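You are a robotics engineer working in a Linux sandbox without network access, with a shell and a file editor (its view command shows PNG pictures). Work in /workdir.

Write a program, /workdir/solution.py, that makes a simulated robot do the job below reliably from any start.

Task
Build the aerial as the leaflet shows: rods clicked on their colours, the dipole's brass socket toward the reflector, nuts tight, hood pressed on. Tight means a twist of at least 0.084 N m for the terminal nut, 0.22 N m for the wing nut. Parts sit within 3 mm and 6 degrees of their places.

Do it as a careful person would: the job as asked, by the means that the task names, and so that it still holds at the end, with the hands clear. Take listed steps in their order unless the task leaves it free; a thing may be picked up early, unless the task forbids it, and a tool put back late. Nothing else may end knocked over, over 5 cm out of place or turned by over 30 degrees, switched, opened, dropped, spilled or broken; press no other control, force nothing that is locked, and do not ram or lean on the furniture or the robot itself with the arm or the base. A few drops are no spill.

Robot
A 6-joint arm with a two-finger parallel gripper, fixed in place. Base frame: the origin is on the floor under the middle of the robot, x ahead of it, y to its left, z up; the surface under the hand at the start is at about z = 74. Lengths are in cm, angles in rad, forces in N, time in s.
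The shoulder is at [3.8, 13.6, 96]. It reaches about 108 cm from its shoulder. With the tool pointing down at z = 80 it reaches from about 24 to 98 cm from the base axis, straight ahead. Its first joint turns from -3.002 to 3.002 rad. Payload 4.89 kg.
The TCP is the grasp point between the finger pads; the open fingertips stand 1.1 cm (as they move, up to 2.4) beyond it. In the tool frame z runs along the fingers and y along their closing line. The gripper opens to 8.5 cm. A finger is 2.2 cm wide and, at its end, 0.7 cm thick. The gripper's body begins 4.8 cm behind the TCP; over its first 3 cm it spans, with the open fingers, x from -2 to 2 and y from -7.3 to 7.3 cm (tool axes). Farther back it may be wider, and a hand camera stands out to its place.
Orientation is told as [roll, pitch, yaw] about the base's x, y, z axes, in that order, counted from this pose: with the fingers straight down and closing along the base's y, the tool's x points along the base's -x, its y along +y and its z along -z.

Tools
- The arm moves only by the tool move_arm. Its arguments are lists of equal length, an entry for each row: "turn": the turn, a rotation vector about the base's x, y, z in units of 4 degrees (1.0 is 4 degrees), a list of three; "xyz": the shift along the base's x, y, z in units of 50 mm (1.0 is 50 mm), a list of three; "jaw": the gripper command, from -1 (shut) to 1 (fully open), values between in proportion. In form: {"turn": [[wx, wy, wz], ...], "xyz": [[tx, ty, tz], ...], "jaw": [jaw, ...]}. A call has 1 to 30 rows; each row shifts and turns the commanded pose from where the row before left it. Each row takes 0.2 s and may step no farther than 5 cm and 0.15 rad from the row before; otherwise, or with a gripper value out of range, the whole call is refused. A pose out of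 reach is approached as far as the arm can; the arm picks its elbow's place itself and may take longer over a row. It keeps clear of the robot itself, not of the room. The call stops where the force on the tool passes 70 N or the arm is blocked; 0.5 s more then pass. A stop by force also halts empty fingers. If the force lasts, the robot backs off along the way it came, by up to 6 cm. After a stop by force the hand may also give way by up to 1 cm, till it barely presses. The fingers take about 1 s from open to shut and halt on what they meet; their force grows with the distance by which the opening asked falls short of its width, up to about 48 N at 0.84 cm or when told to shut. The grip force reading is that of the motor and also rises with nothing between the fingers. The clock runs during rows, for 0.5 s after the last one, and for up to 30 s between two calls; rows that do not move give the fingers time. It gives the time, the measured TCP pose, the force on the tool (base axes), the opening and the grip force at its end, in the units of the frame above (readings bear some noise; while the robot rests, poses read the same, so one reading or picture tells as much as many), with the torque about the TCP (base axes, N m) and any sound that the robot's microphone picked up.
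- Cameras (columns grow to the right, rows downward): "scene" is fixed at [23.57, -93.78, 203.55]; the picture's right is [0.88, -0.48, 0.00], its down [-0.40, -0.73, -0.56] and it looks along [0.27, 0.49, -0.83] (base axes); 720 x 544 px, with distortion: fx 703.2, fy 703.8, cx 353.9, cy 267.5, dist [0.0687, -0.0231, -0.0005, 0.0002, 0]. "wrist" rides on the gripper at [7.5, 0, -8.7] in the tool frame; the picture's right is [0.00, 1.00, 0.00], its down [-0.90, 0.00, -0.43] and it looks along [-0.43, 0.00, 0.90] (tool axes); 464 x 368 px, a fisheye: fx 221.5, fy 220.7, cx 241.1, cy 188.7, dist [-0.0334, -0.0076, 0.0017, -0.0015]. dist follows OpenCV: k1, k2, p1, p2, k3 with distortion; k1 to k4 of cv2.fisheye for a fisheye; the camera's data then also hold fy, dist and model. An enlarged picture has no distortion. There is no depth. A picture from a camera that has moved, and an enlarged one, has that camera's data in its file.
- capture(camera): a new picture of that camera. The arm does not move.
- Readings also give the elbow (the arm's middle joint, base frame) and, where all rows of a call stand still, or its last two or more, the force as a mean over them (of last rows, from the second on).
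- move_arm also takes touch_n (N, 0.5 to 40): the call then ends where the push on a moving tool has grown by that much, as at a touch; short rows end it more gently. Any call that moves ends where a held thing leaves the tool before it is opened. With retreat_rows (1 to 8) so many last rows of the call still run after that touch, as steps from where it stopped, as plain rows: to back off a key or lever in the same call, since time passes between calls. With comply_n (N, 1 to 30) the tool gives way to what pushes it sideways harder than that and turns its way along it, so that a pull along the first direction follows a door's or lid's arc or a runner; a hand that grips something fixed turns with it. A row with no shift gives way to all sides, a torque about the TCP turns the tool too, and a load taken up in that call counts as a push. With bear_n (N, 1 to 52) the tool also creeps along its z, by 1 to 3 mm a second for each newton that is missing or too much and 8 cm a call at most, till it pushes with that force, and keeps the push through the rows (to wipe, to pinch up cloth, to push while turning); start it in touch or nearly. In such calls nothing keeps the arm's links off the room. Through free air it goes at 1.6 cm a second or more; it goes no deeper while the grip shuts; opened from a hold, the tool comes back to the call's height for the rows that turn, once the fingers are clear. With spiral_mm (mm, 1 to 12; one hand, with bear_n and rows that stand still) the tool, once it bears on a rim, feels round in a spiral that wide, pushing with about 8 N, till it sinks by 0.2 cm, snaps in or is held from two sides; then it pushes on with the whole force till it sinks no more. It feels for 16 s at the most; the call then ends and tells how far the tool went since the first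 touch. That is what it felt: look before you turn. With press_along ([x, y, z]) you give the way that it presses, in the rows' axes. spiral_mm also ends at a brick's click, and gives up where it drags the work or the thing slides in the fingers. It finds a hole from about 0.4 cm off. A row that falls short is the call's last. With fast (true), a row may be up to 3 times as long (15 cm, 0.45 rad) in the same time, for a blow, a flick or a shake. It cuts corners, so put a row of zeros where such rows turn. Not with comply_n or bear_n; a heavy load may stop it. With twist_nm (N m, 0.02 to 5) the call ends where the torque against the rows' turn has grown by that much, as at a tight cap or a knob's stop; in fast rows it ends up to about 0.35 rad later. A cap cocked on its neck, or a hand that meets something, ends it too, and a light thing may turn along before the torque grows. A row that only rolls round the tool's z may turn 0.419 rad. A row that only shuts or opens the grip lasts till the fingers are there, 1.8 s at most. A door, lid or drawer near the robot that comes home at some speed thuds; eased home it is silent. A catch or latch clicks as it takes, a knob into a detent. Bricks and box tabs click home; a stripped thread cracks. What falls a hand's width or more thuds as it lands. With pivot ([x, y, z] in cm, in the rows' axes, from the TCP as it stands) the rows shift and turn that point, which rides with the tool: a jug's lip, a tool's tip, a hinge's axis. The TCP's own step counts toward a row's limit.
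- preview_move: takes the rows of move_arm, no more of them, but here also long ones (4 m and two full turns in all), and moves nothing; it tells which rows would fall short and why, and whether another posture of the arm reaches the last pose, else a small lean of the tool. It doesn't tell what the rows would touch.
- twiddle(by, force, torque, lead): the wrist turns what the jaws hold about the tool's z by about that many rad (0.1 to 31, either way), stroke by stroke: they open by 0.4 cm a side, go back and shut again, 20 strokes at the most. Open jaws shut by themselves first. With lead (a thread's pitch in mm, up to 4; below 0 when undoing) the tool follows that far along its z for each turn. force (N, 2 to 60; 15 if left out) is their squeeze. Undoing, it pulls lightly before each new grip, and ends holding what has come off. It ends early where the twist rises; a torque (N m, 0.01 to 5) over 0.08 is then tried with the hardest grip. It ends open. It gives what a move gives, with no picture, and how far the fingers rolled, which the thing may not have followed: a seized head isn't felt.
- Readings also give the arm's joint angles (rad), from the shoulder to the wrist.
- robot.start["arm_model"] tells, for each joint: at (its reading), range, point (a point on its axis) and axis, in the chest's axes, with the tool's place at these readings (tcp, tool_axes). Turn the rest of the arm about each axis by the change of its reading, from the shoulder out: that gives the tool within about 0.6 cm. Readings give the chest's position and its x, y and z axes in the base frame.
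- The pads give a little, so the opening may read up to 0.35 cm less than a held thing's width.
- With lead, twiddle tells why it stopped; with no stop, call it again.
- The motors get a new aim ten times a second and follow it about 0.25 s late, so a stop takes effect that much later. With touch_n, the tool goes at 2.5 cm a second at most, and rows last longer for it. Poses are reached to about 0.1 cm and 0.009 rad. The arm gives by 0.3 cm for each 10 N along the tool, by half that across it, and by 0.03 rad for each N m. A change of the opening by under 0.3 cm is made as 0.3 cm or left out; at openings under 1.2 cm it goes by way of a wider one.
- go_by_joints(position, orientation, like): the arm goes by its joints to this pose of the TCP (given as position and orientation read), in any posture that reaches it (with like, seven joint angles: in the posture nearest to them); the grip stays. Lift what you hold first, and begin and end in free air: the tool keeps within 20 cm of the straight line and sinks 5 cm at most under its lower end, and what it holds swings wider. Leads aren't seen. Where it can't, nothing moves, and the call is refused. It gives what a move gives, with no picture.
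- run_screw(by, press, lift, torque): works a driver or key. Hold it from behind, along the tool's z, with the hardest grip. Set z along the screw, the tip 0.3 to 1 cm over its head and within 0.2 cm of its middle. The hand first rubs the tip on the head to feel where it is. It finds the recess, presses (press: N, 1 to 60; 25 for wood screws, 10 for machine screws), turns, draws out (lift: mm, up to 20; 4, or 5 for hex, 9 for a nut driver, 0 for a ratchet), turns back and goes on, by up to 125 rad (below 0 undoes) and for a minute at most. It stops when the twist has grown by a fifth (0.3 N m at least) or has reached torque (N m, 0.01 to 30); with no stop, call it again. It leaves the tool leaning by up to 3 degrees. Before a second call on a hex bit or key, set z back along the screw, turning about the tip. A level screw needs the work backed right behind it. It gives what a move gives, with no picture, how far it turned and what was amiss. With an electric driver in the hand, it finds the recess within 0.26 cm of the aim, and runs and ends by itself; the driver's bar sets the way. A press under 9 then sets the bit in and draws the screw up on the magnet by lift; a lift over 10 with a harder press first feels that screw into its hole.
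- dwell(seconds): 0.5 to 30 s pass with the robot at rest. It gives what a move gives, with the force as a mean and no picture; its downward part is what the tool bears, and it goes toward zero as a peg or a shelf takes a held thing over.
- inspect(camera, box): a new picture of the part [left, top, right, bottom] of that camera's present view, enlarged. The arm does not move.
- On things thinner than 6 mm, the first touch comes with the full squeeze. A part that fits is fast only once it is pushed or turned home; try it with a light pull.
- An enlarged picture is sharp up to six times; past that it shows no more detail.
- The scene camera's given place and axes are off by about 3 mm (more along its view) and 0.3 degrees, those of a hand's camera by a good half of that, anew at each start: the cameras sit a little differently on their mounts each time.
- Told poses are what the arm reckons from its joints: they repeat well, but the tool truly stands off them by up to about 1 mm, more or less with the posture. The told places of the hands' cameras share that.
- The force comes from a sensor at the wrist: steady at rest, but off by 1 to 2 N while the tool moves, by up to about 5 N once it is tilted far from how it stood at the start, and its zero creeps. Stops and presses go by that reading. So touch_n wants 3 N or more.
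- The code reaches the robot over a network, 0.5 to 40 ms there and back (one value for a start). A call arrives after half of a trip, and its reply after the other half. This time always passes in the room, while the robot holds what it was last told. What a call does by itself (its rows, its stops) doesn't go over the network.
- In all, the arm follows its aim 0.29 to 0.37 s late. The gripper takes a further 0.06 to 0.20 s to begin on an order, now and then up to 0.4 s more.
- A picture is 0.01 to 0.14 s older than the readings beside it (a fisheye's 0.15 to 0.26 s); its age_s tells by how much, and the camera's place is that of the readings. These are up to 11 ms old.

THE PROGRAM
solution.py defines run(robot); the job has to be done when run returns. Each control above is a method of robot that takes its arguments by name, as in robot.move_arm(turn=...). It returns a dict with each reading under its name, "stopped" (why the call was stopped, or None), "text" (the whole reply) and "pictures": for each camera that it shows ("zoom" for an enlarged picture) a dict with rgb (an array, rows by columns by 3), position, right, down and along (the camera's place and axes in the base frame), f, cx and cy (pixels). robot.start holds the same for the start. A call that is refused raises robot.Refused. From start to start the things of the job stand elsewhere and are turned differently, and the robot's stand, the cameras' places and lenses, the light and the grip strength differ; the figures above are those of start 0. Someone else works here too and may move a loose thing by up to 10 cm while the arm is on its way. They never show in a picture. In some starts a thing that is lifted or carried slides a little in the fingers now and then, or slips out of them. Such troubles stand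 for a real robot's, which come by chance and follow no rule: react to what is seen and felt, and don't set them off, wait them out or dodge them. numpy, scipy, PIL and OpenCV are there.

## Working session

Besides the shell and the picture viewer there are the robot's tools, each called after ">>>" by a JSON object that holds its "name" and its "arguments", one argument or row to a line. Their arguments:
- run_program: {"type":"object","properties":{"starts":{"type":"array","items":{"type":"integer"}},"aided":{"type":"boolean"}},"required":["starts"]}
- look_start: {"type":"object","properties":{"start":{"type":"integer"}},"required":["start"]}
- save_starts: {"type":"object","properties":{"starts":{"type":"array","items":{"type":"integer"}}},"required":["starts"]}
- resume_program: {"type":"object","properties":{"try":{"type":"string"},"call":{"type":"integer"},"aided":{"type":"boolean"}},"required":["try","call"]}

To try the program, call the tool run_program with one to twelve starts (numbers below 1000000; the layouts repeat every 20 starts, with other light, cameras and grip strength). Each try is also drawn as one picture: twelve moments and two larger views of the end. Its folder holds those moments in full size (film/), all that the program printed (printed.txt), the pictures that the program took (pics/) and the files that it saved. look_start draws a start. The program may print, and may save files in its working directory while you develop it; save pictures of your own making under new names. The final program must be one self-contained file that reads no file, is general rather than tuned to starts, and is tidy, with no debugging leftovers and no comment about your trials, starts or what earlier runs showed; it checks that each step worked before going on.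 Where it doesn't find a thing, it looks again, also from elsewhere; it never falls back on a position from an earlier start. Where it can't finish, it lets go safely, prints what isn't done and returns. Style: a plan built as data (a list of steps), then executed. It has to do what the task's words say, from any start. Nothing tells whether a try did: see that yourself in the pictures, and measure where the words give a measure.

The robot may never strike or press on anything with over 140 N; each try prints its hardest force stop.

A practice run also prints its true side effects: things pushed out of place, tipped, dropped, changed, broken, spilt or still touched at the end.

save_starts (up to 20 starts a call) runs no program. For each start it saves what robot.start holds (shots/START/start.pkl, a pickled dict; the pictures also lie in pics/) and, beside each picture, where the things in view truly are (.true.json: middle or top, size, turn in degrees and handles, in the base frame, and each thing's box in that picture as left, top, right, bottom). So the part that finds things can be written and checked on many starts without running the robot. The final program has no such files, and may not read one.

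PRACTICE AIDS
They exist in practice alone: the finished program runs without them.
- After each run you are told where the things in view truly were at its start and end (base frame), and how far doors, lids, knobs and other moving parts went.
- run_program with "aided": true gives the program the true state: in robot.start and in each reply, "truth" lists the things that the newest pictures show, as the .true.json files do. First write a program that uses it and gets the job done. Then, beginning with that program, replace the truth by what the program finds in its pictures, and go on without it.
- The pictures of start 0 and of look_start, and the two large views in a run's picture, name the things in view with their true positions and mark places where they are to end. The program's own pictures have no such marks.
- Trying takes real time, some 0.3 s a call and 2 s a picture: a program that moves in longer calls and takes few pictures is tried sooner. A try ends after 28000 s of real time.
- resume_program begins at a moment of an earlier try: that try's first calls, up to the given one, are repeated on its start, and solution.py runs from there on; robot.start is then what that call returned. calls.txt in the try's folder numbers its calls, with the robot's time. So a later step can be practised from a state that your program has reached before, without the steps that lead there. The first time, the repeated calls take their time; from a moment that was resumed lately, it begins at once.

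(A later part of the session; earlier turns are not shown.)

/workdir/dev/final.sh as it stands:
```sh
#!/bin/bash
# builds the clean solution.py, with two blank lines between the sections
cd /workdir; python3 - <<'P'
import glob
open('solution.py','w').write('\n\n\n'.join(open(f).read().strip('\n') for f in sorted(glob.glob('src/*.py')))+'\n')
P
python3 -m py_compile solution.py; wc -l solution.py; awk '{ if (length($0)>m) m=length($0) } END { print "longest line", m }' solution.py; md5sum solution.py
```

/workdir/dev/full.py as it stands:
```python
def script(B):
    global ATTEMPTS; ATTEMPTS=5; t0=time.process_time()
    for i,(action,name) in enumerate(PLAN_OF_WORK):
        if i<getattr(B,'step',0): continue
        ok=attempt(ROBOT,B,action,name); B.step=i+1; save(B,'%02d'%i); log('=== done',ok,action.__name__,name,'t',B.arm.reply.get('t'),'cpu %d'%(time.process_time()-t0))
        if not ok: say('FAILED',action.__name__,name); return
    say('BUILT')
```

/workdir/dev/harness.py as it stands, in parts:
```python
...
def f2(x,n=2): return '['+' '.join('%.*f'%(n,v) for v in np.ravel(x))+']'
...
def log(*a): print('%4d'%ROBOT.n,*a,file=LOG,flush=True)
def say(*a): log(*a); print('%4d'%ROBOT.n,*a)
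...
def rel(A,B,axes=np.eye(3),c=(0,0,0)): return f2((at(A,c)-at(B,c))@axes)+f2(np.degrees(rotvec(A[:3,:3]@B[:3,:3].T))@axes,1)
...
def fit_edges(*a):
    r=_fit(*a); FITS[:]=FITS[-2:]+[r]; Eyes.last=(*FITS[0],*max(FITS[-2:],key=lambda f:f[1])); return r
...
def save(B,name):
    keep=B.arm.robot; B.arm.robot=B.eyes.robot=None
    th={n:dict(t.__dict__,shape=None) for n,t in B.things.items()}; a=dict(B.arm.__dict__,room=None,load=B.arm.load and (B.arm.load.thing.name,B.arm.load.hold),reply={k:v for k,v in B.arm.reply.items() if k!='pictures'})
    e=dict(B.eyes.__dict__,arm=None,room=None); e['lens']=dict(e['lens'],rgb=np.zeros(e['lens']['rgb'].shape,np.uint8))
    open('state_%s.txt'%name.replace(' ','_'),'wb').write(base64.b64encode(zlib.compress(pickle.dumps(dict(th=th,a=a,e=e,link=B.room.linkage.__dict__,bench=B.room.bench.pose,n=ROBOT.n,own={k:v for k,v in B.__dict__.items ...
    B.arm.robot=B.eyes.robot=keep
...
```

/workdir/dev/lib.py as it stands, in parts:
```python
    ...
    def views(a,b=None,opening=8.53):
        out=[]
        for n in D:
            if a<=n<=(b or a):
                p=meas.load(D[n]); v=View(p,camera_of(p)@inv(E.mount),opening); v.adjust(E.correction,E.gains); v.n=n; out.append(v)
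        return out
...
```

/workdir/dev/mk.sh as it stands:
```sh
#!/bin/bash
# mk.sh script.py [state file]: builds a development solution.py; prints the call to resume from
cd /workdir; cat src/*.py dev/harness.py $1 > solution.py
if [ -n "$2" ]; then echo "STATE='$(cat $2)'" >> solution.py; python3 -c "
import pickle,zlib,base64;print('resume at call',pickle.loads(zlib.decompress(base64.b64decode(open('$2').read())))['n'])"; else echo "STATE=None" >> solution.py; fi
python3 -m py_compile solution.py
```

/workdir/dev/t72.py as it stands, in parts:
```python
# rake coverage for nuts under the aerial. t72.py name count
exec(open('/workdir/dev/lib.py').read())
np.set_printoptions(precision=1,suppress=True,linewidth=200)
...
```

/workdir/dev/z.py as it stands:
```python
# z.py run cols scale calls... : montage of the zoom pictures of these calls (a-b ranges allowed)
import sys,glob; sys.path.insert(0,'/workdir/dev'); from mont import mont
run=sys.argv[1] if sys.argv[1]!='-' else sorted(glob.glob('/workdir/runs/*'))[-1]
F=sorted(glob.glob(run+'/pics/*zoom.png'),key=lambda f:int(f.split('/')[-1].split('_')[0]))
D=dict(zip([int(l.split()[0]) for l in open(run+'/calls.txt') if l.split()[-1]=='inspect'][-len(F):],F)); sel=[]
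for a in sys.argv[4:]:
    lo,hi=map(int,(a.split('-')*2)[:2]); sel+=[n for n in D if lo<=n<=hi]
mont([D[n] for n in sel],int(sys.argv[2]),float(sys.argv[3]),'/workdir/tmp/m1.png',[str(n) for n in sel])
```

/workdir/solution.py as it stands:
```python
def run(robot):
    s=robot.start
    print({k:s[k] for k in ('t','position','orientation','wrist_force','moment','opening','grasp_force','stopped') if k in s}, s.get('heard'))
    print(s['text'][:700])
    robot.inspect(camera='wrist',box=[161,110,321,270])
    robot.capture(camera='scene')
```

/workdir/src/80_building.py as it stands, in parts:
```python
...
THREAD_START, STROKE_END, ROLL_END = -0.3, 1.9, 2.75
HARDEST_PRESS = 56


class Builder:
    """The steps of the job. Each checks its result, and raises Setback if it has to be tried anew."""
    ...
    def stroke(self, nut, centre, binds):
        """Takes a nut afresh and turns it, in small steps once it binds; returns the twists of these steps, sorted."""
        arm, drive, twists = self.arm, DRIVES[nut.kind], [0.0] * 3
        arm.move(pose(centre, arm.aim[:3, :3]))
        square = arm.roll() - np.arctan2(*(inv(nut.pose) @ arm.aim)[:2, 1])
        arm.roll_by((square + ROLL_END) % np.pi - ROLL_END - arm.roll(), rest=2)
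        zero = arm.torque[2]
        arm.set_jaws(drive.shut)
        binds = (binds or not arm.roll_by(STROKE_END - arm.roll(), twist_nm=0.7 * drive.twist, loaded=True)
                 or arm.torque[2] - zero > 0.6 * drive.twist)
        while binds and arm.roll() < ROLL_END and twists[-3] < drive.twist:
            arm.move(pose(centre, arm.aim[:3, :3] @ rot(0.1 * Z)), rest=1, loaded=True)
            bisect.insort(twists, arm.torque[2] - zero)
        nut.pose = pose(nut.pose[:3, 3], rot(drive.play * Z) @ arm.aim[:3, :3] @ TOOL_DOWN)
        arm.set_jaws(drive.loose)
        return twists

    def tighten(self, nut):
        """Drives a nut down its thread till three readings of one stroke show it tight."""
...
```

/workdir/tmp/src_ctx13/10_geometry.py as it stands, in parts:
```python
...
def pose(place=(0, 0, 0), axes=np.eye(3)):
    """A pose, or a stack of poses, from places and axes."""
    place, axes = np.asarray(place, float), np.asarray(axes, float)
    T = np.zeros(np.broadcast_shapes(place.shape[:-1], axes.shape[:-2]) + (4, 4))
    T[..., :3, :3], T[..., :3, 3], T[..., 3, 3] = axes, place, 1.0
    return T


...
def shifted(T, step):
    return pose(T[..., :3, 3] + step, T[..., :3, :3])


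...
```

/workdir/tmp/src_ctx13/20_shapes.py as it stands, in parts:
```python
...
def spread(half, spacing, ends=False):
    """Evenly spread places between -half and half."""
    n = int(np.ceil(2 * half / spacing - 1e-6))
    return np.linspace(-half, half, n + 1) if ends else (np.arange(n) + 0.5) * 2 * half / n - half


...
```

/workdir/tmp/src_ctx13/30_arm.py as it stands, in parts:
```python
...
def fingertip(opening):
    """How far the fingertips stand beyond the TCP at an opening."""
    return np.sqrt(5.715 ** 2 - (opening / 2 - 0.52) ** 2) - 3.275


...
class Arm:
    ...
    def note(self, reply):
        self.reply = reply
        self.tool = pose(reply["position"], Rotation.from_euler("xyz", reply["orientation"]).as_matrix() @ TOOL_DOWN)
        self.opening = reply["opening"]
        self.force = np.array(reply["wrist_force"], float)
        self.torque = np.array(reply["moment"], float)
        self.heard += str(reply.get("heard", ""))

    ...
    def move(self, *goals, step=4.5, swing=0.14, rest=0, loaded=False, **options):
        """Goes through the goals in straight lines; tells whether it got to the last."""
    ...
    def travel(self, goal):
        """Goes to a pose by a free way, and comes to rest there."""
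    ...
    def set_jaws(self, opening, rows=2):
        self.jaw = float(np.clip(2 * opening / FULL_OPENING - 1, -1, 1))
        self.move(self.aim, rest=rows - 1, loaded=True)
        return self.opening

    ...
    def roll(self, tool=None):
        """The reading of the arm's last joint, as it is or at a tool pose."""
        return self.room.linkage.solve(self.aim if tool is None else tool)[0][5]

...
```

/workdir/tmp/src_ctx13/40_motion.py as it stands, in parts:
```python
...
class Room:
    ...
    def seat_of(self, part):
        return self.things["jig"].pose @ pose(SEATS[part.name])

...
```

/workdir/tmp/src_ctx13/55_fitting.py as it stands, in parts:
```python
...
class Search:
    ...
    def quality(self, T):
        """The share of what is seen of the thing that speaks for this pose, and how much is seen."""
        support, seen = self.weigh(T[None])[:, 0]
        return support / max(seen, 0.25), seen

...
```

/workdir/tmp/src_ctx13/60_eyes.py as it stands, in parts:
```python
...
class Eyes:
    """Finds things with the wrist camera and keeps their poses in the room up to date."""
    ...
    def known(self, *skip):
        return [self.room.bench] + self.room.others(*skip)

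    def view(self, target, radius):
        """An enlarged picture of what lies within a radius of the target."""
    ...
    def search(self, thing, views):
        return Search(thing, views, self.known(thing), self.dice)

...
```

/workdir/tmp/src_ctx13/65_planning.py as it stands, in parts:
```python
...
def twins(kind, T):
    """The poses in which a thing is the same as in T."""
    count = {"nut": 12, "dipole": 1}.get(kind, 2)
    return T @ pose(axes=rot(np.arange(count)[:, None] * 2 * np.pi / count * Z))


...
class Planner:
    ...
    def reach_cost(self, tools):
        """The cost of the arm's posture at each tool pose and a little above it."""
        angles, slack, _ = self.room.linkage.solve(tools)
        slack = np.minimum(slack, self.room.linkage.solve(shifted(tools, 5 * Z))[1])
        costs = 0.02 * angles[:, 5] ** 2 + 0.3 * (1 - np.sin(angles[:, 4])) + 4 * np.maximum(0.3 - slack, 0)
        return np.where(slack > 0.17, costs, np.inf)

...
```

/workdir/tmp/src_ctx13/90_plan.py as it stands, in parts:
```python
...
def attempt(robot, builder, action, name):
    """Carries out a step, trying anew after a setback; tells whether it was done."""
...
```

```bash
cd /workdir; cat > dev/misaim.py <<'P'
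# full run in which the first placing of each part is aimed wrongly; logs picture scores of the nuts' seats before and after
DICE=np.random.default_rng(); DONE=[]
_bring=Builder.bring; _hand=Eyes.in_hand; WRONG=[False]
def bring(s,part):
    _fetch=s.hands.fetch
    def fetch(*a):
        r=_fetch(*a); WRONG[0]=part.name not in DONE; return r
    s.hands.fetch=fetch
    try: return _bring(s,part)
    finally: del s.hands.fetch
Builder.bring=bring
def in_hand(s,t,H):
    r=_hand(s,t,H)
    if WRONG[0]:
        WRONG[0]=False; DONE.append(t.name); d=DICE.uniform(.3,1.0)*(rot(DICE.uniform(0,7)*Z)@X); say('MISAIM',t.name,f2(d))
        r=inv(s.arm.tool)@shifted(s.arm.tool@r,d)
    return r
Eyes.in_hand=in_hand
def score(B,nut,T,tag):
    e=B.eyes; views=[e.view(at(T,nut.shape.middle),min(nut.shape.radius+1.5,5))]
    F,edges=fit_edges(nut.shape,T,views,e.known(nut),NUDGED,0.4,views[0].camera[:3,:3]); q,seen=e.search(nut,views).quality(F)
    log('SCORE',tag,nut.name,'edges %.2f quality %.2f seen %.2f'%(edges,q,seen),rel(F,T,c=nut.shape.middle))
    pickle.dump((tag,nut.name,T,B.arm.tool,B.arm.opening,ROBOT.n),open('scores.pkl','ab'))
def before(B,nut):
    arm,drive,place=B.arm,DRIVES[nut.kind],B.room.seat_of(nut)[:3,3]
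    tools=twins('nut',pose(place+(drive.tips+fingertip(drive.shut)+3.5)*Z,TOOL_DOWN)); tool=tools[B.planner.reach_cost(tools).argmin()]
    arm.spread(); arm.set_jaws(drive.loose,3); arm.travel(tool); score(B,nut,pose(place,rot(drive.play*Z)@tool[:3,:3]@TOOL_DOWN),'empty')
def script(B):
    t0=time.process_time()
    for i,(action,name) in enumerate(PLAN_OF_WORK):
        if i<getattr(B,'step',0): continue
        if action.__name__=='screw_on':
            try: before(B,B.things[name])
            except Setback: pass
        ok=attempt(ROBOT,B,action,name); B.step=i+1; save(B,'%02d'%i); log('=== done',ok,action.__name__,name,'t',B.arm.reply.get('t'),'cpu %d'%(time.process_time()-t0))
        if not ok: say('FAILED',action.__name__,name); return
        if action.__name__=='screw_on': B.arm.move(B.arm.aim,rest=2); score(B,B.things[name],B.things[name].pose,'there')
    say('BUILT')
P
dev/mk.sh dev/misaim.py
```

```text
(no output)
```

>>> {"name": "run_program", "arguments": {
  "starts": [1009,1002,1004,1013],
  "aided": true
}}

```text
start 1009: the program ran to its end; ended at 2123 s after 1328 calls; force stops 0; side effects: none; picture: runs/077_start1009/film.png
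truly, at the start (base frame, cm): reflector bar middle [72.1, -20.4, 75.0], turned 118.0 degrees; balun board middle [75.0, -32.6, 74.6], turned 165.0 degrees; wing nut middle [54.9, -32.7, 74.7], turned -27.0 degrees; folded dipole middle [56.7, -45.4, 76.4], turned 120.0 degrees; terminal nut middle [81.7, -37.5, 74.6], turned 139.0 degrees; terminal nut middle [68.7, -58.3, 74.6], turned -47.0 degrees; weather hood middle [73.9, -60.2, 75.4], turned 180.0 degrees; director rod middle [63.5, 11.0, 75.0], turned -84.0 degrees; director rod middle [63.2, 37.1, 75.0], turned -55.0 degrees; director rod middle [77.2, 25.3, 75.0], turned -18.0 degrees; director rod middle [71.8, -2.3, 75.0], turned 65.0 degrees; director rod middle [61.8, 27.3, 75.0], turned 162.0 degrees; long batten middle [70.6, 26.4, 75.2], turned -90.0 degrees
truly, at the end (base frame, cm): reflector bar middle [66.3, 7.7, 79.8], turned 90.0 degrees; wing nut middle [66.3, 7.8, 81.7], turned 81.0 degrees; folded dipole middle [66.3, 0.5, 81.0], turned -91.0 degrees; weather hood middle [66.3, 0.0, 83.1], turned -90.0 degrees; director rod middle [66.3, -6.5, 80.3], turned 90.0 degrees; director rod middle [66.3, -12.0, 80.3], turned -90.0 degrees; director rod middle [66.3, -17.5, 80.3], turned 90.0 degrees; director rod middle [66.3, -23.0, 80.3], turned -91.0 degrees; director rod middle [66.3, -28.5, 80.3], turned -90.0 degrees; short batten middle [64.8, -40.9, 75.2], turned -93.0 degrees; narrow board middle [63.3, -51.9, 74.4], turned -90.0 degrees; leaflet middle [97.2, -5.9, 87.3], turned -83.0 degrees
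 141 MISAIM reflector [0.85 0.27 0.00]
 148 SETBACK the reflector does not go onto its seat op [1.79, 1.79, 1.79, 1.79]
lay_on, reflector: the reflector does not go onto its seat
 222 MISAIM wing nut [-0.48 -0.69 0.00]
 224 SETBACK the wing nut does not go onto its seat op [3.68, None, 3.68, 3.68]
screw_on, wing nut: the wing nut does not go onto its seat
 340 MISAIM dipole [-0.16 -0.71 0.00]
 360 SETBACK the dipole does not stay in its seat op [4.19, 5.31, 5.31, None]
click_on, dipole: the dipole does not stay in its seat
 408 MISAIM balun [-0.26 -0.41 0.00]
 460 MISAIM first nut [0.58 0.53 0.00]
 465 SETBACK the first nut does not go onto its seat op [1.2, 1.2, 1.2, 1.2]
screw_on, first nut: the first nut does not go onto its seat
 611 SETBACK the second nut slipped out of the fingers op [1.2, 1.2, 0.29, 0.29]
screw_on, second nut: the second nut slipped out of the fingers
 655 MISAIM second nut [-0.12 0.34 0.00]
 775 MISAIM hood [0.27 -0.63 0.00]
 782 SETBACK the hood does not go onto its seat op [4.19, 4.19, 4.19, 4.19]
click_on, hood: the hood does not go onto its seat
 864 MISAIM red rod [0.32 -0.35 0.00]
 885 SETBACK the red rod does not go onto its seat op [2.0, 2.0, 2.0, 2.0]
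click_on, red rod: the red rod does not go onto its seat
 888 SETBACK the red rod slipped out of the fingers op [2.0, 2.0, 1.09, 1.09]
click_on, red rod: the red rod slipped out of the fingers
1007 MISAIM orange rod [-0.76 0.18 0.00]
1015 SETBACK the orange rod does not go onto its seat op [2.0, 2.0, 2.0, 2.0]
click_on, orange rod: the orange rod does not go onto its seat
1113 MISAIM yellow rod [-0.32 -0.20 0.00]
1198 MISAIM green rod [-0.74 -0.16 0.00]
1206 SETBACK the green rod does not go onto its seat op [2.0, 2.0, 2.0, 2.0]
click_on, green rod: the green rod does not go onto its seat
1280 MISAIM blue rod [0.07 -0.68 0.00]
1291 SETBACK the blue rod does not stay in its seat op [2.0, 3.12, 3.12, None]
click_on, blue rod: the blue rod does not stay in its seat
1328 BUILT

start 1002: the program ran to its end; ended at 1887 s after 1201 calls; force stops 0; side effects: none; picture: runs/077_start1002/film.png
truly, at the start (base frame, cm): reflector bar middle [43.0, -41.6, 75.0], turned -178.0 degrees; balun board middle [86.3, -29.4, 74.6], turned -153.0 degrees; wing nut middle [47.5, -22.8, 74.7], turned 133.0 degrees; folded dipole middle [62.4, -31.6, 76.1], turned 40.0 degrees; terminal nut middle [49.4, -29.5, 74.6], turned -51.0 degrees; terminal nut middle [51.7, -10.0, 74.6], turned 105.0 degrees; weather hood middle [61.4, -55.3, 75.4], turned 109.0 degrees; director rod middle [46.5, 13.1, 75.0], turned -90.0 degrees; director rod middle [44.7, 24.5, 75.0], turned -93.0 degrees; director rod middle [62.1, 18.4, 75.0], turned 147.0 degrees; director rod middle [54.1, 3.3, 75.0], turned -151.0 degrees; director rod middle [61.8, 45.3, 75.0], turned -125.0 degrees; leaflet middle [84.4, 4.0, 87.3], turned -84.0 degrees; short batten middle [56.2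, -35.2, 75.2], turned -93.0 degrees
truly, at the end (base frame, cm): reflector bar middle [61.3, 12.7, 79.8], turned -90.0 degrees; wing nut middle [61.3, 12.8, 81.7], turned 72.0 degrees; folded dipole middle [61.3, 5.5, 81.0], turned -90.0 degrees; weather hood middle [61.3, 5.0, 83.1], turned 90.0 degrees; director rod middle [61.3, -1.5, 80.3], turned -90.0 degrees; director rod middle [61.3, -7.0, 80.3], turned 90.0 degrees; director rod middle [61.3, -12.5, 80.3], turned 91.0 degrees; director rod middle [61.3, -18.0, 80.3], turned 90.0 degrees; director rod middle [61.3, -23.5, 80.3], turned -90.0 degrees; short batten middle [56.2, -35.2, 75.2], turned -93.0 degrees; narrow board middle [58.3, -46.8, 74.4], turned -90.0 degrees; leaflet middle [84.4, 4.0, 87.3], turned -84.0 degrees
  90 SETBACK the red rod has moved op [None, 3.56, 3.56, None]
make_room, reflector: the red rod has moved
 185 MISAIM reflector [-0.60 0.31 0.00]
 193 SETBACK the reflector does not go onto its seat op [1.8, 1.8, 1.8, 1.8]
lay_on, reflector: the reflector does not go onto its seat
 263 MISAIM wing nut [0.19 -0.23 0.00]
 386 MISAIM dipole [0.03 0.65 0.00]
 401 SETBACK the dipole does not stay in its seat op [4.2, 5.32, 5.32, None]
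click_on, dipole: the dipole does not stay in its seat
 481 MISAIM balun [-0.13 0.34 0.00]
 533 MISAIM first nut [0.92 -0.25 0.00]
 536 SETBACK the first nut does not go onto its seat op [None, 1.28, 1.28, 1.28]
screw_on, first nut: the first nut does not go onto its seat
 638 SETBACK the second nut slipped out of the fingers op [1.24, 1.24, 0.48, 0.48]
screw_on, second nut: the second nut slipped out of the fingers
 704 MISAIM second nut [0.73 0.41 0.00]
 719 SETBACK the thread does not take the second nut op [1.28, 1.28, 1.28, 1.28]
screw_on, second nut: the thread does not take the second nut
 823 MISAIM hood [-0.37 -0.58 0.00]
 861 MISAIM red rod [0.44 0.37 0.00]
 931 MISAIM orange rod [-0.41 -0.80 0.00]
 952 SETBACK the orange rod does not go onto its seat op [2.0, 2.0, 2.0, 2.0]
click_on, orange rod: the orange rod does not go onto its seat
1007 MISAIM yellow rod [0.74 0.45 0.00]
1018 SETBACK the yellow rod does not stay in its seat op [2.0, 3.08, 3.08, None]
click_on, yellow rod: the yellow rod does not stay in its seat
1071 MISAIM green rod [-0.29 0.08 0.00]
1154 MISAIM blue rod [-0.50 0.32 0.00]
1162 SETBACK the blue rod does not go onto its seat op [2.0, 2.0, 2.0, 2.0]
click_on, blue rod: the blue rod does not go onto its seat
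1201 BUILT

start 1004: the program ran to its end; ended at 1750 s after 1162 calls; force stops 0; side effects: none; picture: runs/077_start1004/film.png
truly, at the start (base frame, cm): reflector bar middle [39.8, -60.2, 75.0], turned 167.0 degrees; balun board middle [65.0, -30.9, 74.6], turned -80.0 degrees; wing nut middle [40.5, -24.6, 74.7], turned 86.0 degrees; folded dipole middle [56.1, -60.1, 76.1], turned 78.0 degrees; terminal nut middle [63.7, -14.6, 74.6], turned -151.0 degrees; terminal nut middle [73.4, -39.0, 74.6], turned 24.0 degrees; weather hood middle [63.0, -22.1, 75.8], turned 123.0 degrees; director rod middle [43.4, 18.4, 75.0], turned -138.0 degrees; director rod middle [53.9, 42.4, 75.0], turned 125.0 degrees; director rod middle [43.9, -13.7, 75.0], turned 175.0 degrees; director rod middle [65.7, 14.5, 75.0], turned 171.0 degrees; director rod middle [37.2, 2.9, 75.0], turned -33.0 degrees
truly, at the end (base frame, cm): reflector bar middle [56.3, 7.8, 79.8], turned -90.0 degrees; wing nut middle [56.3, 7.8, 81.7], turned 84.0 degrees; folded dipole middle [56.3, 0.5, 81.0], turned -90.0 degrees; weather hood middle [56.3, 0.0, 83.1], turned 90.0 degrees; director rod middle [56.3, -6.5, 80.3], turned 91.0 degrees; director rod middle [56.3, -12.0, 80.3], turned 90.0 degrees; director rod middle [56.3, -17.5, 80.3], turned -89.0 degrees; director rod middle [56.3, -23.0, 80.3], turned 90.0 degrees; director rod middle [56.3, -28.5, 80.3], turned 90.0 degrees; short batten middle [52.8, -40.0, 75.2], turned -90.0 degrees; narrow board middle [53.3, -51.8, 74.4], turned -90.0 degrees; leaflet middle [85.9, 2.2, 87.3], turned -83.0 degrees
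 140 MISAIM reflector [0.51 0.10 0.00]
 147 SETBACK the reflector does not go onto its seat op [1.81, 1.81, 1.81, 1.81]
lay_on, reflector: the reflector does not go onto its seat
 217 MISAIM wing nut [0.60 0.45 0.00]
 222 SETBACK the wing nut does not go onto its seat op [3.67, 3.67, 3.67, 3.67]
screw_on, wing nut: the wing nut does not go onto its seat
 338 MISAIM dipole [0.30 0.19 0.00]
 349 SETBACK the dipole does not stay in its seat op [4.21, 5.32, 5.32, None]
click_on, dipole: the dipole does not stay in its seat
 397 MISAIM balun [-0.37 -0.11 0.00]
 450 MISAIM first nut [0.15 0.60 0.00]
 455 SETBACK the first nut does not go onto its seat op [1.27, 1.27, 1.27, 1.27]
screw_on, first nut: the first nut does not go onto its seat
 579 MISAIM second nut [0.26 -0.20 0.00]
 676 MISAIM hood [0.55 -0.65 0.00]
 683 SETBACK the hood does not go onto its seat op [4.21, 4.21, 4.21, 4.21]
click_on, hood: the hood does not go onto its seat
 759 MISAIM red rod [-0.60 0.71 0.00]
 770 SETBACK the red rod does not stay in its seat op [2.0, 3.13, 3.13, None]
click_on, red rod: the red rod does not stay in its seat
 847 MISAIM orange rod [-0.43 -0.40 0.00]
 858 SETBACK the orange rod does not stay in its seat op [2.0, 3.08, 3.08, None]
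click_on, orange rod: the orange rod does not stay in its seat
 951 MISAIM yellow rod [-0.11 -0.68 0.00]
 957 SETBACK the yellow rod does not stay in its seat op [2.0, 3.08, 3.08, None]
click_on, yellow rod: the yellow rod does not stay in its seat
1011 MISAIM green rod [-0.88 -0.27 0.00]
1019 SETBACK the green rod does not go onto its seat op [2.0, 2.0, 2.0, 2.0]
click_on, green rod: the green rod does not go onto its seat
1117 MISAIM blue rod [-0.18 -0.36 0.00]
1128 SETBACK the blue rod does not stay in its seat op [2.0, 3.08, 3.08, None]
click_on, blue rod: the blue rod does not stay in its seat
1162 BUILT

start 1013: the program ran to its end; ended at 1831 s after 1198 calls; force stops 0; side effects: none; picture: runs/077_start1013/film.png
truly, at the start (base frame, cm): 
truly, at the end (base frame, cm): reflector bar middle [56.3, 2.7, 79.8], turned 90.0 degrees; wing nut middle [56.3, 2.8, 81.7], turned -101.0 degrees; folded dipole middle [56.3, -4.5, 81.0], turned -90.0 degrees; weather hood middle [56.3, -5.0, 83.1], turned 90.0 degrees; director rod middle [56.3, -11.5, 80.3], turned -90.0 degrees; director rod middle [56.3, -17.0, 80.3], turned -90.0 degrees; director rod middle [56.3, -22.5, 80.3], turned 90.0 degrees; director rod middle [56.3, -28.0, 80.3], turned 90.0 degrees; director rod middle [56.3, -33.5, 80.3], turned -89.0 degrees; short batten middle [52.8, -45.0, 75.2], turned -90.0 degrees; narrow board middle [52.5, -57.0, 74.4], turned -89.0 degrees; leaflet middle [88.6, -8.2, 87.3], turned -89.0 degrees
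 185 MISAIM reflector [0.55 0.26 0.00]
 192 SETBACK the reflector does not go onto its seat op [1.79, 1.79, 1.79, 1.79]
lay_on, reflector: the reflector does not go onto its seat
 260 MISAIM wing nut [-0.06 -0.90 0.00]
 265 SETBACK the wing nut does not go onto its seat op [3.68, 3.68, 3.68, 3.68]
screw_on, wing nut: the wing nut does not go onto its seat
 380 MISAIM dipole [-0.30 0.52 0.00]
 391 SETBACK the dipole does not stay in its seat op [4.19, 5.31, 5.31, None]
click_on, dipole: the dipole does not stay in its seat
 440 MISAIM balun [0.70 0.48 0.00]
 447 SETBACK the balun does not go onto its seat op [1.79, 1.79, 1.79, 1.79]
lay_on, balun: the balun does not go onto its seat
 537 MISAIM first nut [-0.37 -0.08 0.00]
 665 MISAIM second nut [0.68 -0.03 0.00]
 685 SETBACK the thread does not take the second nut op [1.2, 1.2, 1.2, 1.2]
screw_on, second nut: the thread does not take the second nut
 784 MISAIM hood [0.10 0.47 0.00]
 810 SETBACK the hood does not click op [0.0, 0.0, 0.0, 0.0]
click_on, hood: the hood does not click
 882 MISAIM red rod [0.72 0.67 0.00]
 890 SETBACK the red rod does not go onto its seat op [2.0, 2.0, 2.0, 2.0]
click_on, red rod: the red rod does not go onto its seat
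 965 MISAIM orange rod [-0.28 -0.23 0.00]
1003 MISAIM yellow rod [-0.74 0.47 0.00]
1011 SETBACK the yellow rod does not go onto its seat op [2.0, 2.0, 2.0, 2.0]
click_on, yellow rod: the yellow rod does not go onto its seat
1065 MISAIM green rod [-0.06 0.37 0.00]
1076 SETBACK the green rod does not stay in its seat op [2.0, 3.07, 3.07, None]
click_on, green rod: the green rod does not stay in its seat
1148 MISAIM blue rod [-0.22 0.54 0.00]
1159 SETBACK the blue rod does not stay in its seat op [2.0, 3.12, 3.12, None]
click_on, blue rod: the blue rod does not stay in its seat
1198 BUILT
```

```bash
cd /workdir; grep -h SCORE runs/077_*/log.txt | sort -k3,5 | cut -c1-150; grep -h "stroke" runs/077_*/log.txt | grep -v "\] 0 \[" | cut -c1-170; grep -B22 "thread does not take" runs/077_start1002/log.txt | cut -c1-170 | tail -14;  grep -B22 "thread does not take" runs/077_start1013/log.txt | cut -c1-170 | tail -14
```

```text
 411 SCORE empty first nut edges 0.13 quality -1.00 seen 0.86 [-0.04 0.02 -0.02][-0.0 0.0 0.0]
 421 SCORE empty first nut edges 0.14 quality -1.00 seen 0.86 [-0.07 0.46 -0.03][-0.0 0.0 0.1]
 478 SCORE empty first nut edges 0.14 quality -1.00 seen 0.86 [-0.10 -0.57 0.09][0.0 0.0 -0.0]
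 494 SCORE empty first nut edges 0.16 quality -1.00 seen 0.86 [-0.08 -0.45 -0.04][-0.0 0.0 0.0]
 540 SCORE empty second nut edges 0.21 quality -1.00 seen 0.86 [-0.24 -0.43 -0.11][-0.0 -0.0 0.0]
 551 SCORE empty second nut edges 0.12 quality -1.00 seen 0.86 [-0.24 0.04 -0.12][-0.0 -0.0 0.0]
 606 SCORE empty second nut edges 0.12 quality -1.00 seen 0.86 [-0.13 -0.08 -0.03][0.0 -0.0 -0.0]
 621 SCORE empty second nut edges 0.17 quality -1.00 seen 0.86 [-0.21 -0.04 -0.10][-0.0 -0.0 0.0]
 178 SCORE empty wing nut edges 0.11 quality -0.03 seen 0.41 [0.30 -0.17 0.15][-0.0 -0.0 0.0]
 184 SCORE empty wing nut edges 0.12 quality -0.14 seen 0.41 [0.13 0.07 0.06][0.1 0.0 -0.1]
 222 SCORE empty wing nut edges 0.10 quality -0.08 seen 0.33 [-0.22 0.03 -0.11][0.0 -0.0 -0.1]
 224 SCORE empty wing nut edges 0.11 quality -0.08 seen 0.34 [-0.23 0.06 -0.11][-0.0 -0.0 0.0]
 537 SCORE there first nut edges 0.49 quality 0.70 seen 0.86 [0.08 0.01 0.04][0.0 0.0 -0.0]
 548 SCORE there first nut edges 0.49 quality 0.74 seen 0.86 [0.05 -0.05 0.03][0.1 0.0 -0.2]
 603 SCORE there first nut edges 0.47 quality 0.73 seen 0.86 [0.09 0.00 0.03][0.1 -0.0 -0.1]
 618 SCORE there first nut edges 0.49 quality 0.67 seen 0.86 [0.10 0.04 0.05][0.1 0.0 -0.2]
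 659 SCORE there second nut edges 0.50 quality 0.64 seen 0.86 [-0.01 -0.12 0.04][0.2 0.1 0.3]
 758 SCORE there second nut edges 0.51 quality 0.51 seen 0.86 [0.03 -0.08 0.03][0.1 -0.0 -0.1]
 767 SCORE there second nut edges 0.50 quality 0.41 seen 0.86 [0.12 0.03 0.04][-0.0 0.0 0.0]
 806 SCORE there second nut edges 0.54 quality 0.28 seen 0.86 [0.13 0.02 0.05][0.0 0.0 -0.0]
 320 SCORE there wing nut edges 0.25 quality 0.15 seen 0.33 [0.17 0.10 -0.10][0.0 0.0 0.1]
 323 SCORE there wing nut edges 0.26 quality -0.06 seen 0.41 [-0.10 0.02 0.03][-0.1 -0.1 -0.5]
 346 SCORE there wing nut edges 0.33 quality -0.02 seen 0.41 [0.11 -0.12 -0.01][0.5 0.4 1.4]
 363 SCORE there wing nut edges 0.30 quality -0.07 seen 0.41 [0.09 -0.07 -0.01][-0.1 -0.1 -0.4]
 343   stroke wing nut [0.00 0.03 0.00] [0.3 -0.1 0.2] 6 [0.00 0.01 0.01 0.52 0.53 0.61] side [1 1 0 0 1 1 1 1 0]
 615   stroke first nut [0.01 0.07 -0.01] [0.2 -0.3 0.1] 3 [0.00 0.00 0.00 0.14 0.14 0.15] side [0 0 3 1 0 1 0 0]
 803   stroke second nut [0.04 0.00 0.03] [0.5 -0.2 0.6] 3 [0.00 0.00 0.00 0.13 0.15 0.15] side [1 1 0 1 1 0 1 1]
 317   stroke wing nut [-0.03 -0.08 0.01] [0.0 0.6 -0.1] 4 [0.00 0.00 0.01 0.42 0.52 0.57] side [1 1 0 2 0 1 1 1 1]
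 534   stroke first nut [0.06 -0.07 -0.05] [0.1 0.3 0.3] 3 [0.00 0.00 0.00 0.11 0.13 0.14] side [0 0 3 1 1 0 0 0]
 656   stroke second nut [-0.05 0.06 -0.05] [0.1 0.1 0.0] 18 [0.10 0.10 0.10 0.11 0.12 0.13] side [0 0 1 0 0 1 0 1 0]
 320   stroke wing nut [0.02 0.07 0.02] [-0.3 0.3 0.3] 5 [0.00 0.02 0.04 0.52 0.56 0.62] side [1 1 0 0 1 1 0 1 0]
 545   stroke first nut [0.00 0.14 -0.02] [-0.7 -0.2 -0.3] 4 [0.00 0.00 0.09 0.14 0.14 0.15] side [0 0 6 2 1 1 0 1 1]
 755   stroke second nut [0.02 -0.01 0.00] [0.2 0.1 -0.3] 3 [0.00 0.00 0.00 0.11 0.14 0.18] side [0 0 1 1 1 1 0 0]
 360   stroke wing nut [-0.05 -0.03 0.01] [0.5 -0.3 0.1] 4 [0.00 0.00 0.08 0.36 0.50 0.55] side [0 1 1 0 1 0 1 1 1]
 600   stroke first nut [0.03 0.03 -0.03] [0.7 -0.4 -0.1] 4 [0.00 0.00 0.08 0.13 0.14 0.15] side [1 1 3 1 1 1 1 1 1]
 764   stroke second nut [-0.04 -0.07 -0.02] [0.5 -0.4 0.1] 3 [0.00 0.00 0.00 0.14 0.18 0.18] side [1 1 3 2 1 1 1 1]
 680   gripped 1.2
 682   in_hand second nut near [0.10 0.13 0.00][0.0 0.0 -0.0] 0.58 far [0.06 0.20 0.07][0.0 -0.1 0.0] 0.62 ERR [0.10 0.08 0.03] tilt 0/1
 684     move_arm {'touch_n': 3} 8 p [44.29 -24.32 76.66] F [-1.7 -0.8 0.1] M [0.12 -0.25 0.22] op 1.2 stopped in row 8: touch 
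 696 study second nut True [44.9 -26.1 74.9] tilt 0 lift 0.00 ERR [0.09 0.04 0.05] tilt 0/0
 696 pick second nut w1.32 lean 0/0 hold [0.00 0.00 2.39] out [-0.0 0.0 3.0] to [63.4 4.9 82.2] tilt 0
 702   gripped 1.28
 704   in_hand second nut near [-0.02 0.00 -0.00][0.0 0.0 -0.0] 0.64 far [0.04 0.01 -0.09][0.0 -0.0 0.0] 0.80 ERR [0.08 0.05 0.05] tilt 0/0
 704 MISAIM second nut [0.73 0.41 0.00]
 706     move_arm {'touch_n': 5} 7 p [62.71 4.57 85.81] F [0.3 0.1 1.2] M [0.04 -0.01 0.04] op 1.28 stopped in row 7: touch 
 707   brought second nut [0.02 0.04 0.47]
 709     move_arm {'bear_n': 4} 16 p [62.69 4.52 85.80] F [-1.2 0.2 3.2] M [0.05 0.04 0.02] op 1.28  
 713     move_arm {'bear_n': 4} 16 p [62.70 4.47 85.81] F [0.6 -0.9 3.9] M [-0.02 0.07 0.05] op 1.28  
 717     move_arm {'bear_n': 4} 16 p [62.66 4.51 85.79] F [0.2 -0.7 3.6] M [0.03 0.10 0.03] op 1.28  
 719 SETBACK the thread does not take the second nut op [1.28, 1.28, 1.28, 1.28]
 646     move_arm {'touch_n': 3} 8 p [43.24 -46.22 76.59] F [0.5 -0.9 3.5] M [0.13 0.02 -0.01] op 1.2  
 657 study second nut True [41.8 -44.9 74.9] tilt 0 lift 0.00 ERR [-0.06 -0.01 0.05] tilt 0/0
 657 pick second nut w1.32 lean 0/0 hold [0.00 0.00 2.39] out [0.0 -0.0 3.0] to [58.3 -5.1 82.2] tilt 0
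 663   gripped 1.28
 665   in_hand second nut near [0.05 0.00 0.00][-0.0 0.0 -0.0] 0.68 far [0.09 0.00 -0.06][-0.0 -0.2 -0.0] 0.79 ERR [-0.03 -0.01 -0.04] tilt 0/0
 665 MISAIM second nut [0.68 -0.03 0.00]
 667     move_arm {'touch_n': 5} 7 p [57.58 -5.05 86.28] F [0.8 -0.3 0.1] M [0.05 0.17 0.00] op 1.28 stopped in row 4: touch 
 669     move_arm {'bear_n': 8, 'spiral_mm': 4, 'press_along': [0, 0, -1]} 10 p [57.69 -4.99 85.78] F [1.1 -0.7 1.3] M [0.07 0.11 0.00] op 1.2 stopped in row 10: it sank 
 672     move_arm {'touch_n': 5} 4 p [57.66 -4.99 85.79] F [0.4 -0.7 0.3] M [0.13 0.07 -0.01] op 1.2 stopped in row 4: touch 
 673   brought second nut [0.04 0.04 0.42]
 675     move_arm {'bear_n': 4} 16 p [57.57 -4.96 85.81] F [-3.1 -1.1 4.0] M [0.22 0.21 0.00] op 1.2  
 679     move_arm {'bear_n': 4} 16 p [57.58 -5.00 85.82] F [-1.6 -0.5 4.0] M [0.14 0.23 0.01] op 1.2  
 683     move_arm {'bear_n': 4} 16 p [57.60 -4.98 85.79] F [-3.0 -1.5 3.7] M [0.08 0.23 0.01] op 1.2  
 685 SETBACK the thread does not take the second nut op [1.2, 1.2, 1.2, 1.2]
```

```bash
cd /workdir; cat > tmp/e1.py <<'P'
import sys; sys.path.insert(0,'/workdir/dev'); from ed import *
sub('''HARDEST_PRESS = 56
''','''
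# Forces (N): the hardest press on a clip, and the sideways push from which a twist isn't the nut's but that of something beside it.
HARDEST_PRESS, RUBBING = 56, 10
''')
sub('''        while binds and arm.roll() < ROLL_END and twists[-3] < drive.twist:
''','''        while binds and arm.roll() < ROLL_END and twists[-3] < drive.twist and np.hypot(*arm.force[:2]) < RUBBING:
''')
P
python3 tmp/e1.py; cat > dev/s_miss.py <<'P'
# goes on from the moment at which a wing nut beside its stud has passed for threaded
def script(B):
    arm,nut=B.arm,B.things['wing nut']; ROBOT.n=194
    arm.note(ROBOT.start); arm.aim=arm.tool; arm.jaw=2*2.8/FULL_OPENING-1; arm.load=None
    nut.pose=pose(B.room.seat_of(nut)[:3,3],arm.tool[:3,:3]@TOOL_DOWN); nut.built=True
    try: B.tighten(nut); say('TIGHT?')
    except Setback: pass
    say('RESULT',attempt(ROBOT,B,Builder.screw_on,'wing nut'))
P
dev/mk.sh dev/s_miss.py runs/072_start1029/state_02.txt
```

```text
resume at call 146
```

>>> {"name": "resume_program", "arguments": {
  "try": "071_start1029",
  "call": 194
}}

```text
start 1029: the program ran to its end; ended at 741 s after 262 calls; force stops 0; side effects: none; picture: runs/078_start1029/film.png
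truly, at the start (base frame, cm): reflector bar middle [72.1, -20.4, 75.0], turned 118.0 degrees; balun board middle [75.0, -32.6, 74.6], turned 165.0 degrees; wing nut middle [54.9, -32.7, 74.7], turned -27.0 degrees; folded dipole middle [56.7, -45.4, 76.4], turned 120.0 degrees; terminal nut middle [81.7, -37.5, 74.6], turned 139.0 degrees; terminal nut middle [68.7, -58.3, 74.6], turned -47.0 degrees; weather hood middle [73.9, -60.2, 75.4], turned 180.0 degrees; director rod middle [63.5, 11.0, 75.0], turned -84.0 degrees; director rod middle [63.2, 37.1, 75.0], turned -55.0 degrees; director rod middle [77.2, 25.3, 75.0], turned -18.0 degrees; director rod middle [71.8, -2.3, 75.0], turned 65.0 degrees; director rod middle [61.8, 27.3, 75.0], turned 162.0 degrees; short batten middle [64.8, -40.9, 75.2], turned -93.0 degrees; narrow board middle [63.3, -51.9, 74.4], turned -90.0 degrees
truly, at the end (base frame, cm): reflector bar middle [66.3, 7.9, 79.8], turned 90.0 degrees; balun board middle [75.0, -32.6, 74.6], turned 165.0 degrees; wing nut middle [66.3, 7.8, 81.7], turned -106.0 degrees; folded dipole middle [56.7, -45.4, 76.4], turned 120.0 degrees; terminal nut middle [81.7, -37.5, 74.6], turned 139.0 degrees; terminal nut middle [68.7, -58.3, 74.6], turned -47.0 degrees; weather hood middle [73.9, -60.2, 75.4], turned 180.0 degrees; director rod middle [55.9, 44.0, 75.0], turned -45.0 degrees; director rod middle [63.2, 37.1, 75.0], turned -55.0 degrees; director rod middle [77.2, 25.3, 75.0], turned -18.0 degrees; director rod middle [49.9, -7.1, 75.0], turned 16.0 degrees; director rod middle [61.8, 27.3, 75.0], turned 162.0 degrees; long batten middle [70.6, 26.4, 75.2], turned -90.0 degrees; leaflet middle [97.2, -5.9, 87.3], turned -83.0 degrees
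 298 SETBACK the wing nut does not come tight op [1.64, 1.76, 4.67, 4.67]
 341 SETBACK the fingers did not close on the wing nut as they should op [2.68, 0.8, 2.68, 2.68]
screw_on, wing nut: the fingers did not close on the wing nut as they should
 456 RESULT True
```

```bash
cd /workdir; grep -v stroke runs/078_start1029/log.txt | cut -c1-170 | tail -28; grep stroke runs/078_start1029/log.txt | cut -c1-150 | sed -n '1,6p;19,20p;31,34p'; python3 dev/z.py runs/078_start1029 5 0.55 320-352
```

```text
 260     move_arm {'twist_nm': 0.23099999999999998} 10 p [66.08 8.45 83.67] F [0.2 -3.7 -1.0] M [-0.24 0.06 -0.01] op 1.68 stopped in row 4: the torque grew by the amount
 298 SETBACK the wing nut does not come tight op [1.64, 1.76, 4.67, 4.67]
 325 identify missing []
 334 study wing nut True [49.5 27.8 74.7] tilt 89 lift -0.00 
 334 pick wing nut w1.66 lean 16/18 hold [0.18 0.00 2.33] out [0.0 -0.0 3.0] to [52.1 19.8 74.9] tilt 108
 341 SETBACK the fingers did not close on the wing nut as they should op [2.68, 0.8, 2.68, 2.68]
 350 study wing nut True [50.3 28.3 74.6] tilt 120 lift -0.00 
 350 pick wing nut w3.70 lean 55/36 hold [-0.45 -0.00 2.18] out [0.0 0.0 3.0] to [52.5 19.9 74.3] tilt 28
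 356   gripped 3.72
 358   in_hand wing nut near [0.09 0.03 0.00][0.0 -0.0 0.0] 0.46 far [-0.07 0.05 0.12][0.0 -6.7 0.0] 0.57 
 360     move_arm {'touch_n': 3} 8 p [51.35 19.55 76.59] F [0.1 0.4 -0.8] M [0.01 -0.14 -0.06] op 3.72 stopped in row 8: touch 
 372 study wing nut True [52.5 19.9 74.8] tilt 0 lift 0.00 
 372 pick wing nut w3.70 lean 0/0 hold [0.00 0.00 2.10] out [-0.0 -0.0 3.0] to [66.3 7.9 80.8] tilt 0
 378   gripped 3.69
 380   in_hand wing nut near [-0.01 0.04 0.00][-0.0 -0.0 0.0] 0.48 far [-0.08 0.04 0.11][-0.0 0.1 0.0] 0.56 
 382     move_arm {'touch_n': 5} 8 p [66.31 7.77 84.36] F [0.4 0.6 -0.9] M [-0.16 -0.01 0.00] op 3.69 stopped in row 6: touch 
 383   brought wing nut [0.09 0.04 0.62]
 385     move_arm {'bear_n': 4} 16 p [66.31 7.77 84.32] F [-1.3 1.1 3.4] M [-0.14 0.01 0.04] op 3.69  
 448     move_arm {'twist_nm': 0.23099999999999998} 10 p [66.28 7.77 83.59] F [0.2 0.3 -0.7] M [-0.03 0.02 0.47] op 1.44 stopped in row 10: the torque grew by the amount 
 449     move_arm {} 2 p [66.28 7.77 83.59] F [-0.4 0.7 -1.2] M [-0.09 -0.06 0.00] op 1.72 stopped in row 2: the held thing left the tool 
 456 RESULT True
 201   stroke wing nut [0.31 -0.27 -0.16] [-0.3 0.3 -1.0] 0 [0.00 0.00 0.00] side [1 1 4 8 0]
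 206   stroke wing nut [0.46 0.13 0.01] [-0.4 0.7 -0.4] 0 [0.00 0.00 0.00] side [1 1 3 13 1]
 211   stroke wing nut [0.45 0.15 0.05] [-0.5 0.5 -0.5] 0 [0.00 0.00 0.00] side [0 1 2 13 1]
 216   stroke wing nut [0.35 0.21 0.01] [-0.4 0.3 -1.0] 0 [0.00 0.00 0.00] side [1 1 1 12 0]
 221   stroke wing nut [0.34 0.17 0.04] [-0.3 0.8 -0.7] 0 [0.00 0.00 0.00] side [1 0 1 10 1]
 226   stroke wing nut [0.44 0.09 0.03] [-0.9 0.8 -0.8] 0 [0.00 0.00 0.00] side [1 1 2 14 1]
 292   stroke wing nut [0.27 0.14 0.05] [-0.2 0.7 -1.1] 0 [0.00 0.00 0.00] side [0 0 0 10 1]
 297   stroke wing nut [0.38 0.09 0.04] [-0.2 0.4 -0.9] 0 [0.00 0.00 0.00] side [1 1 1 10 0]
 444   stroke wing nut [-0.03 -0.01 -0.01] [-0.3 0.5 -1.0] 0 [0.00 0.00 0.00] side [1 1 1 0 1]
 455   stroke wing nut [-0.02 0.04 0.00] [-0.3 0.5 -0.8] 6 [0.00 0.00 0.00 0.55 0.62 0.66] side [1 0 1 0 1 1 1 1 1]
```

View /workdir/tmp/m1.png

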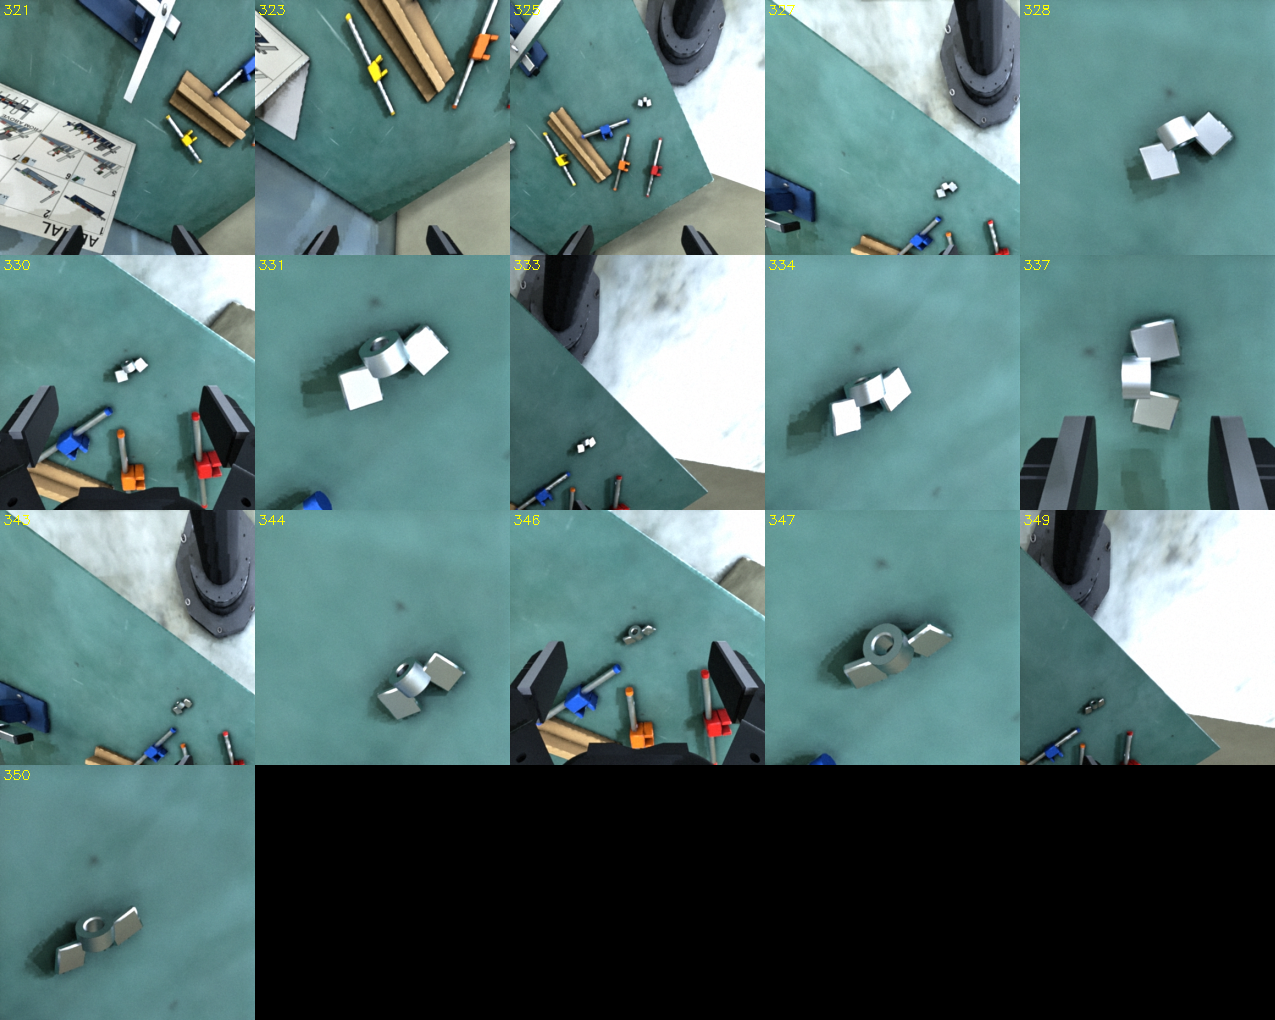

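```bash
cd /workdir; rm -rf tmp/src_ctx13b; cp -r src tmp/src_ctx13b; dev/final.sh; cp solution.py tmp/clean_v3.py; dev/mk.sh dev/full.py; sed -i 's/ATTEMPTS=5; //; s/global ATTEMPTS; //' dev/full.py; cat dev/full.py | head -3; dev/mk.sh dev/full.py
```

```text
2296 solution.py
longest line 138
e05ebb6dfd60c07f391f989ebfbaec4b  solution.py
def script(B):
    t0=time.process_time()
    for i,(action,name) in enumerate(PLAN_OF_WORK):
```

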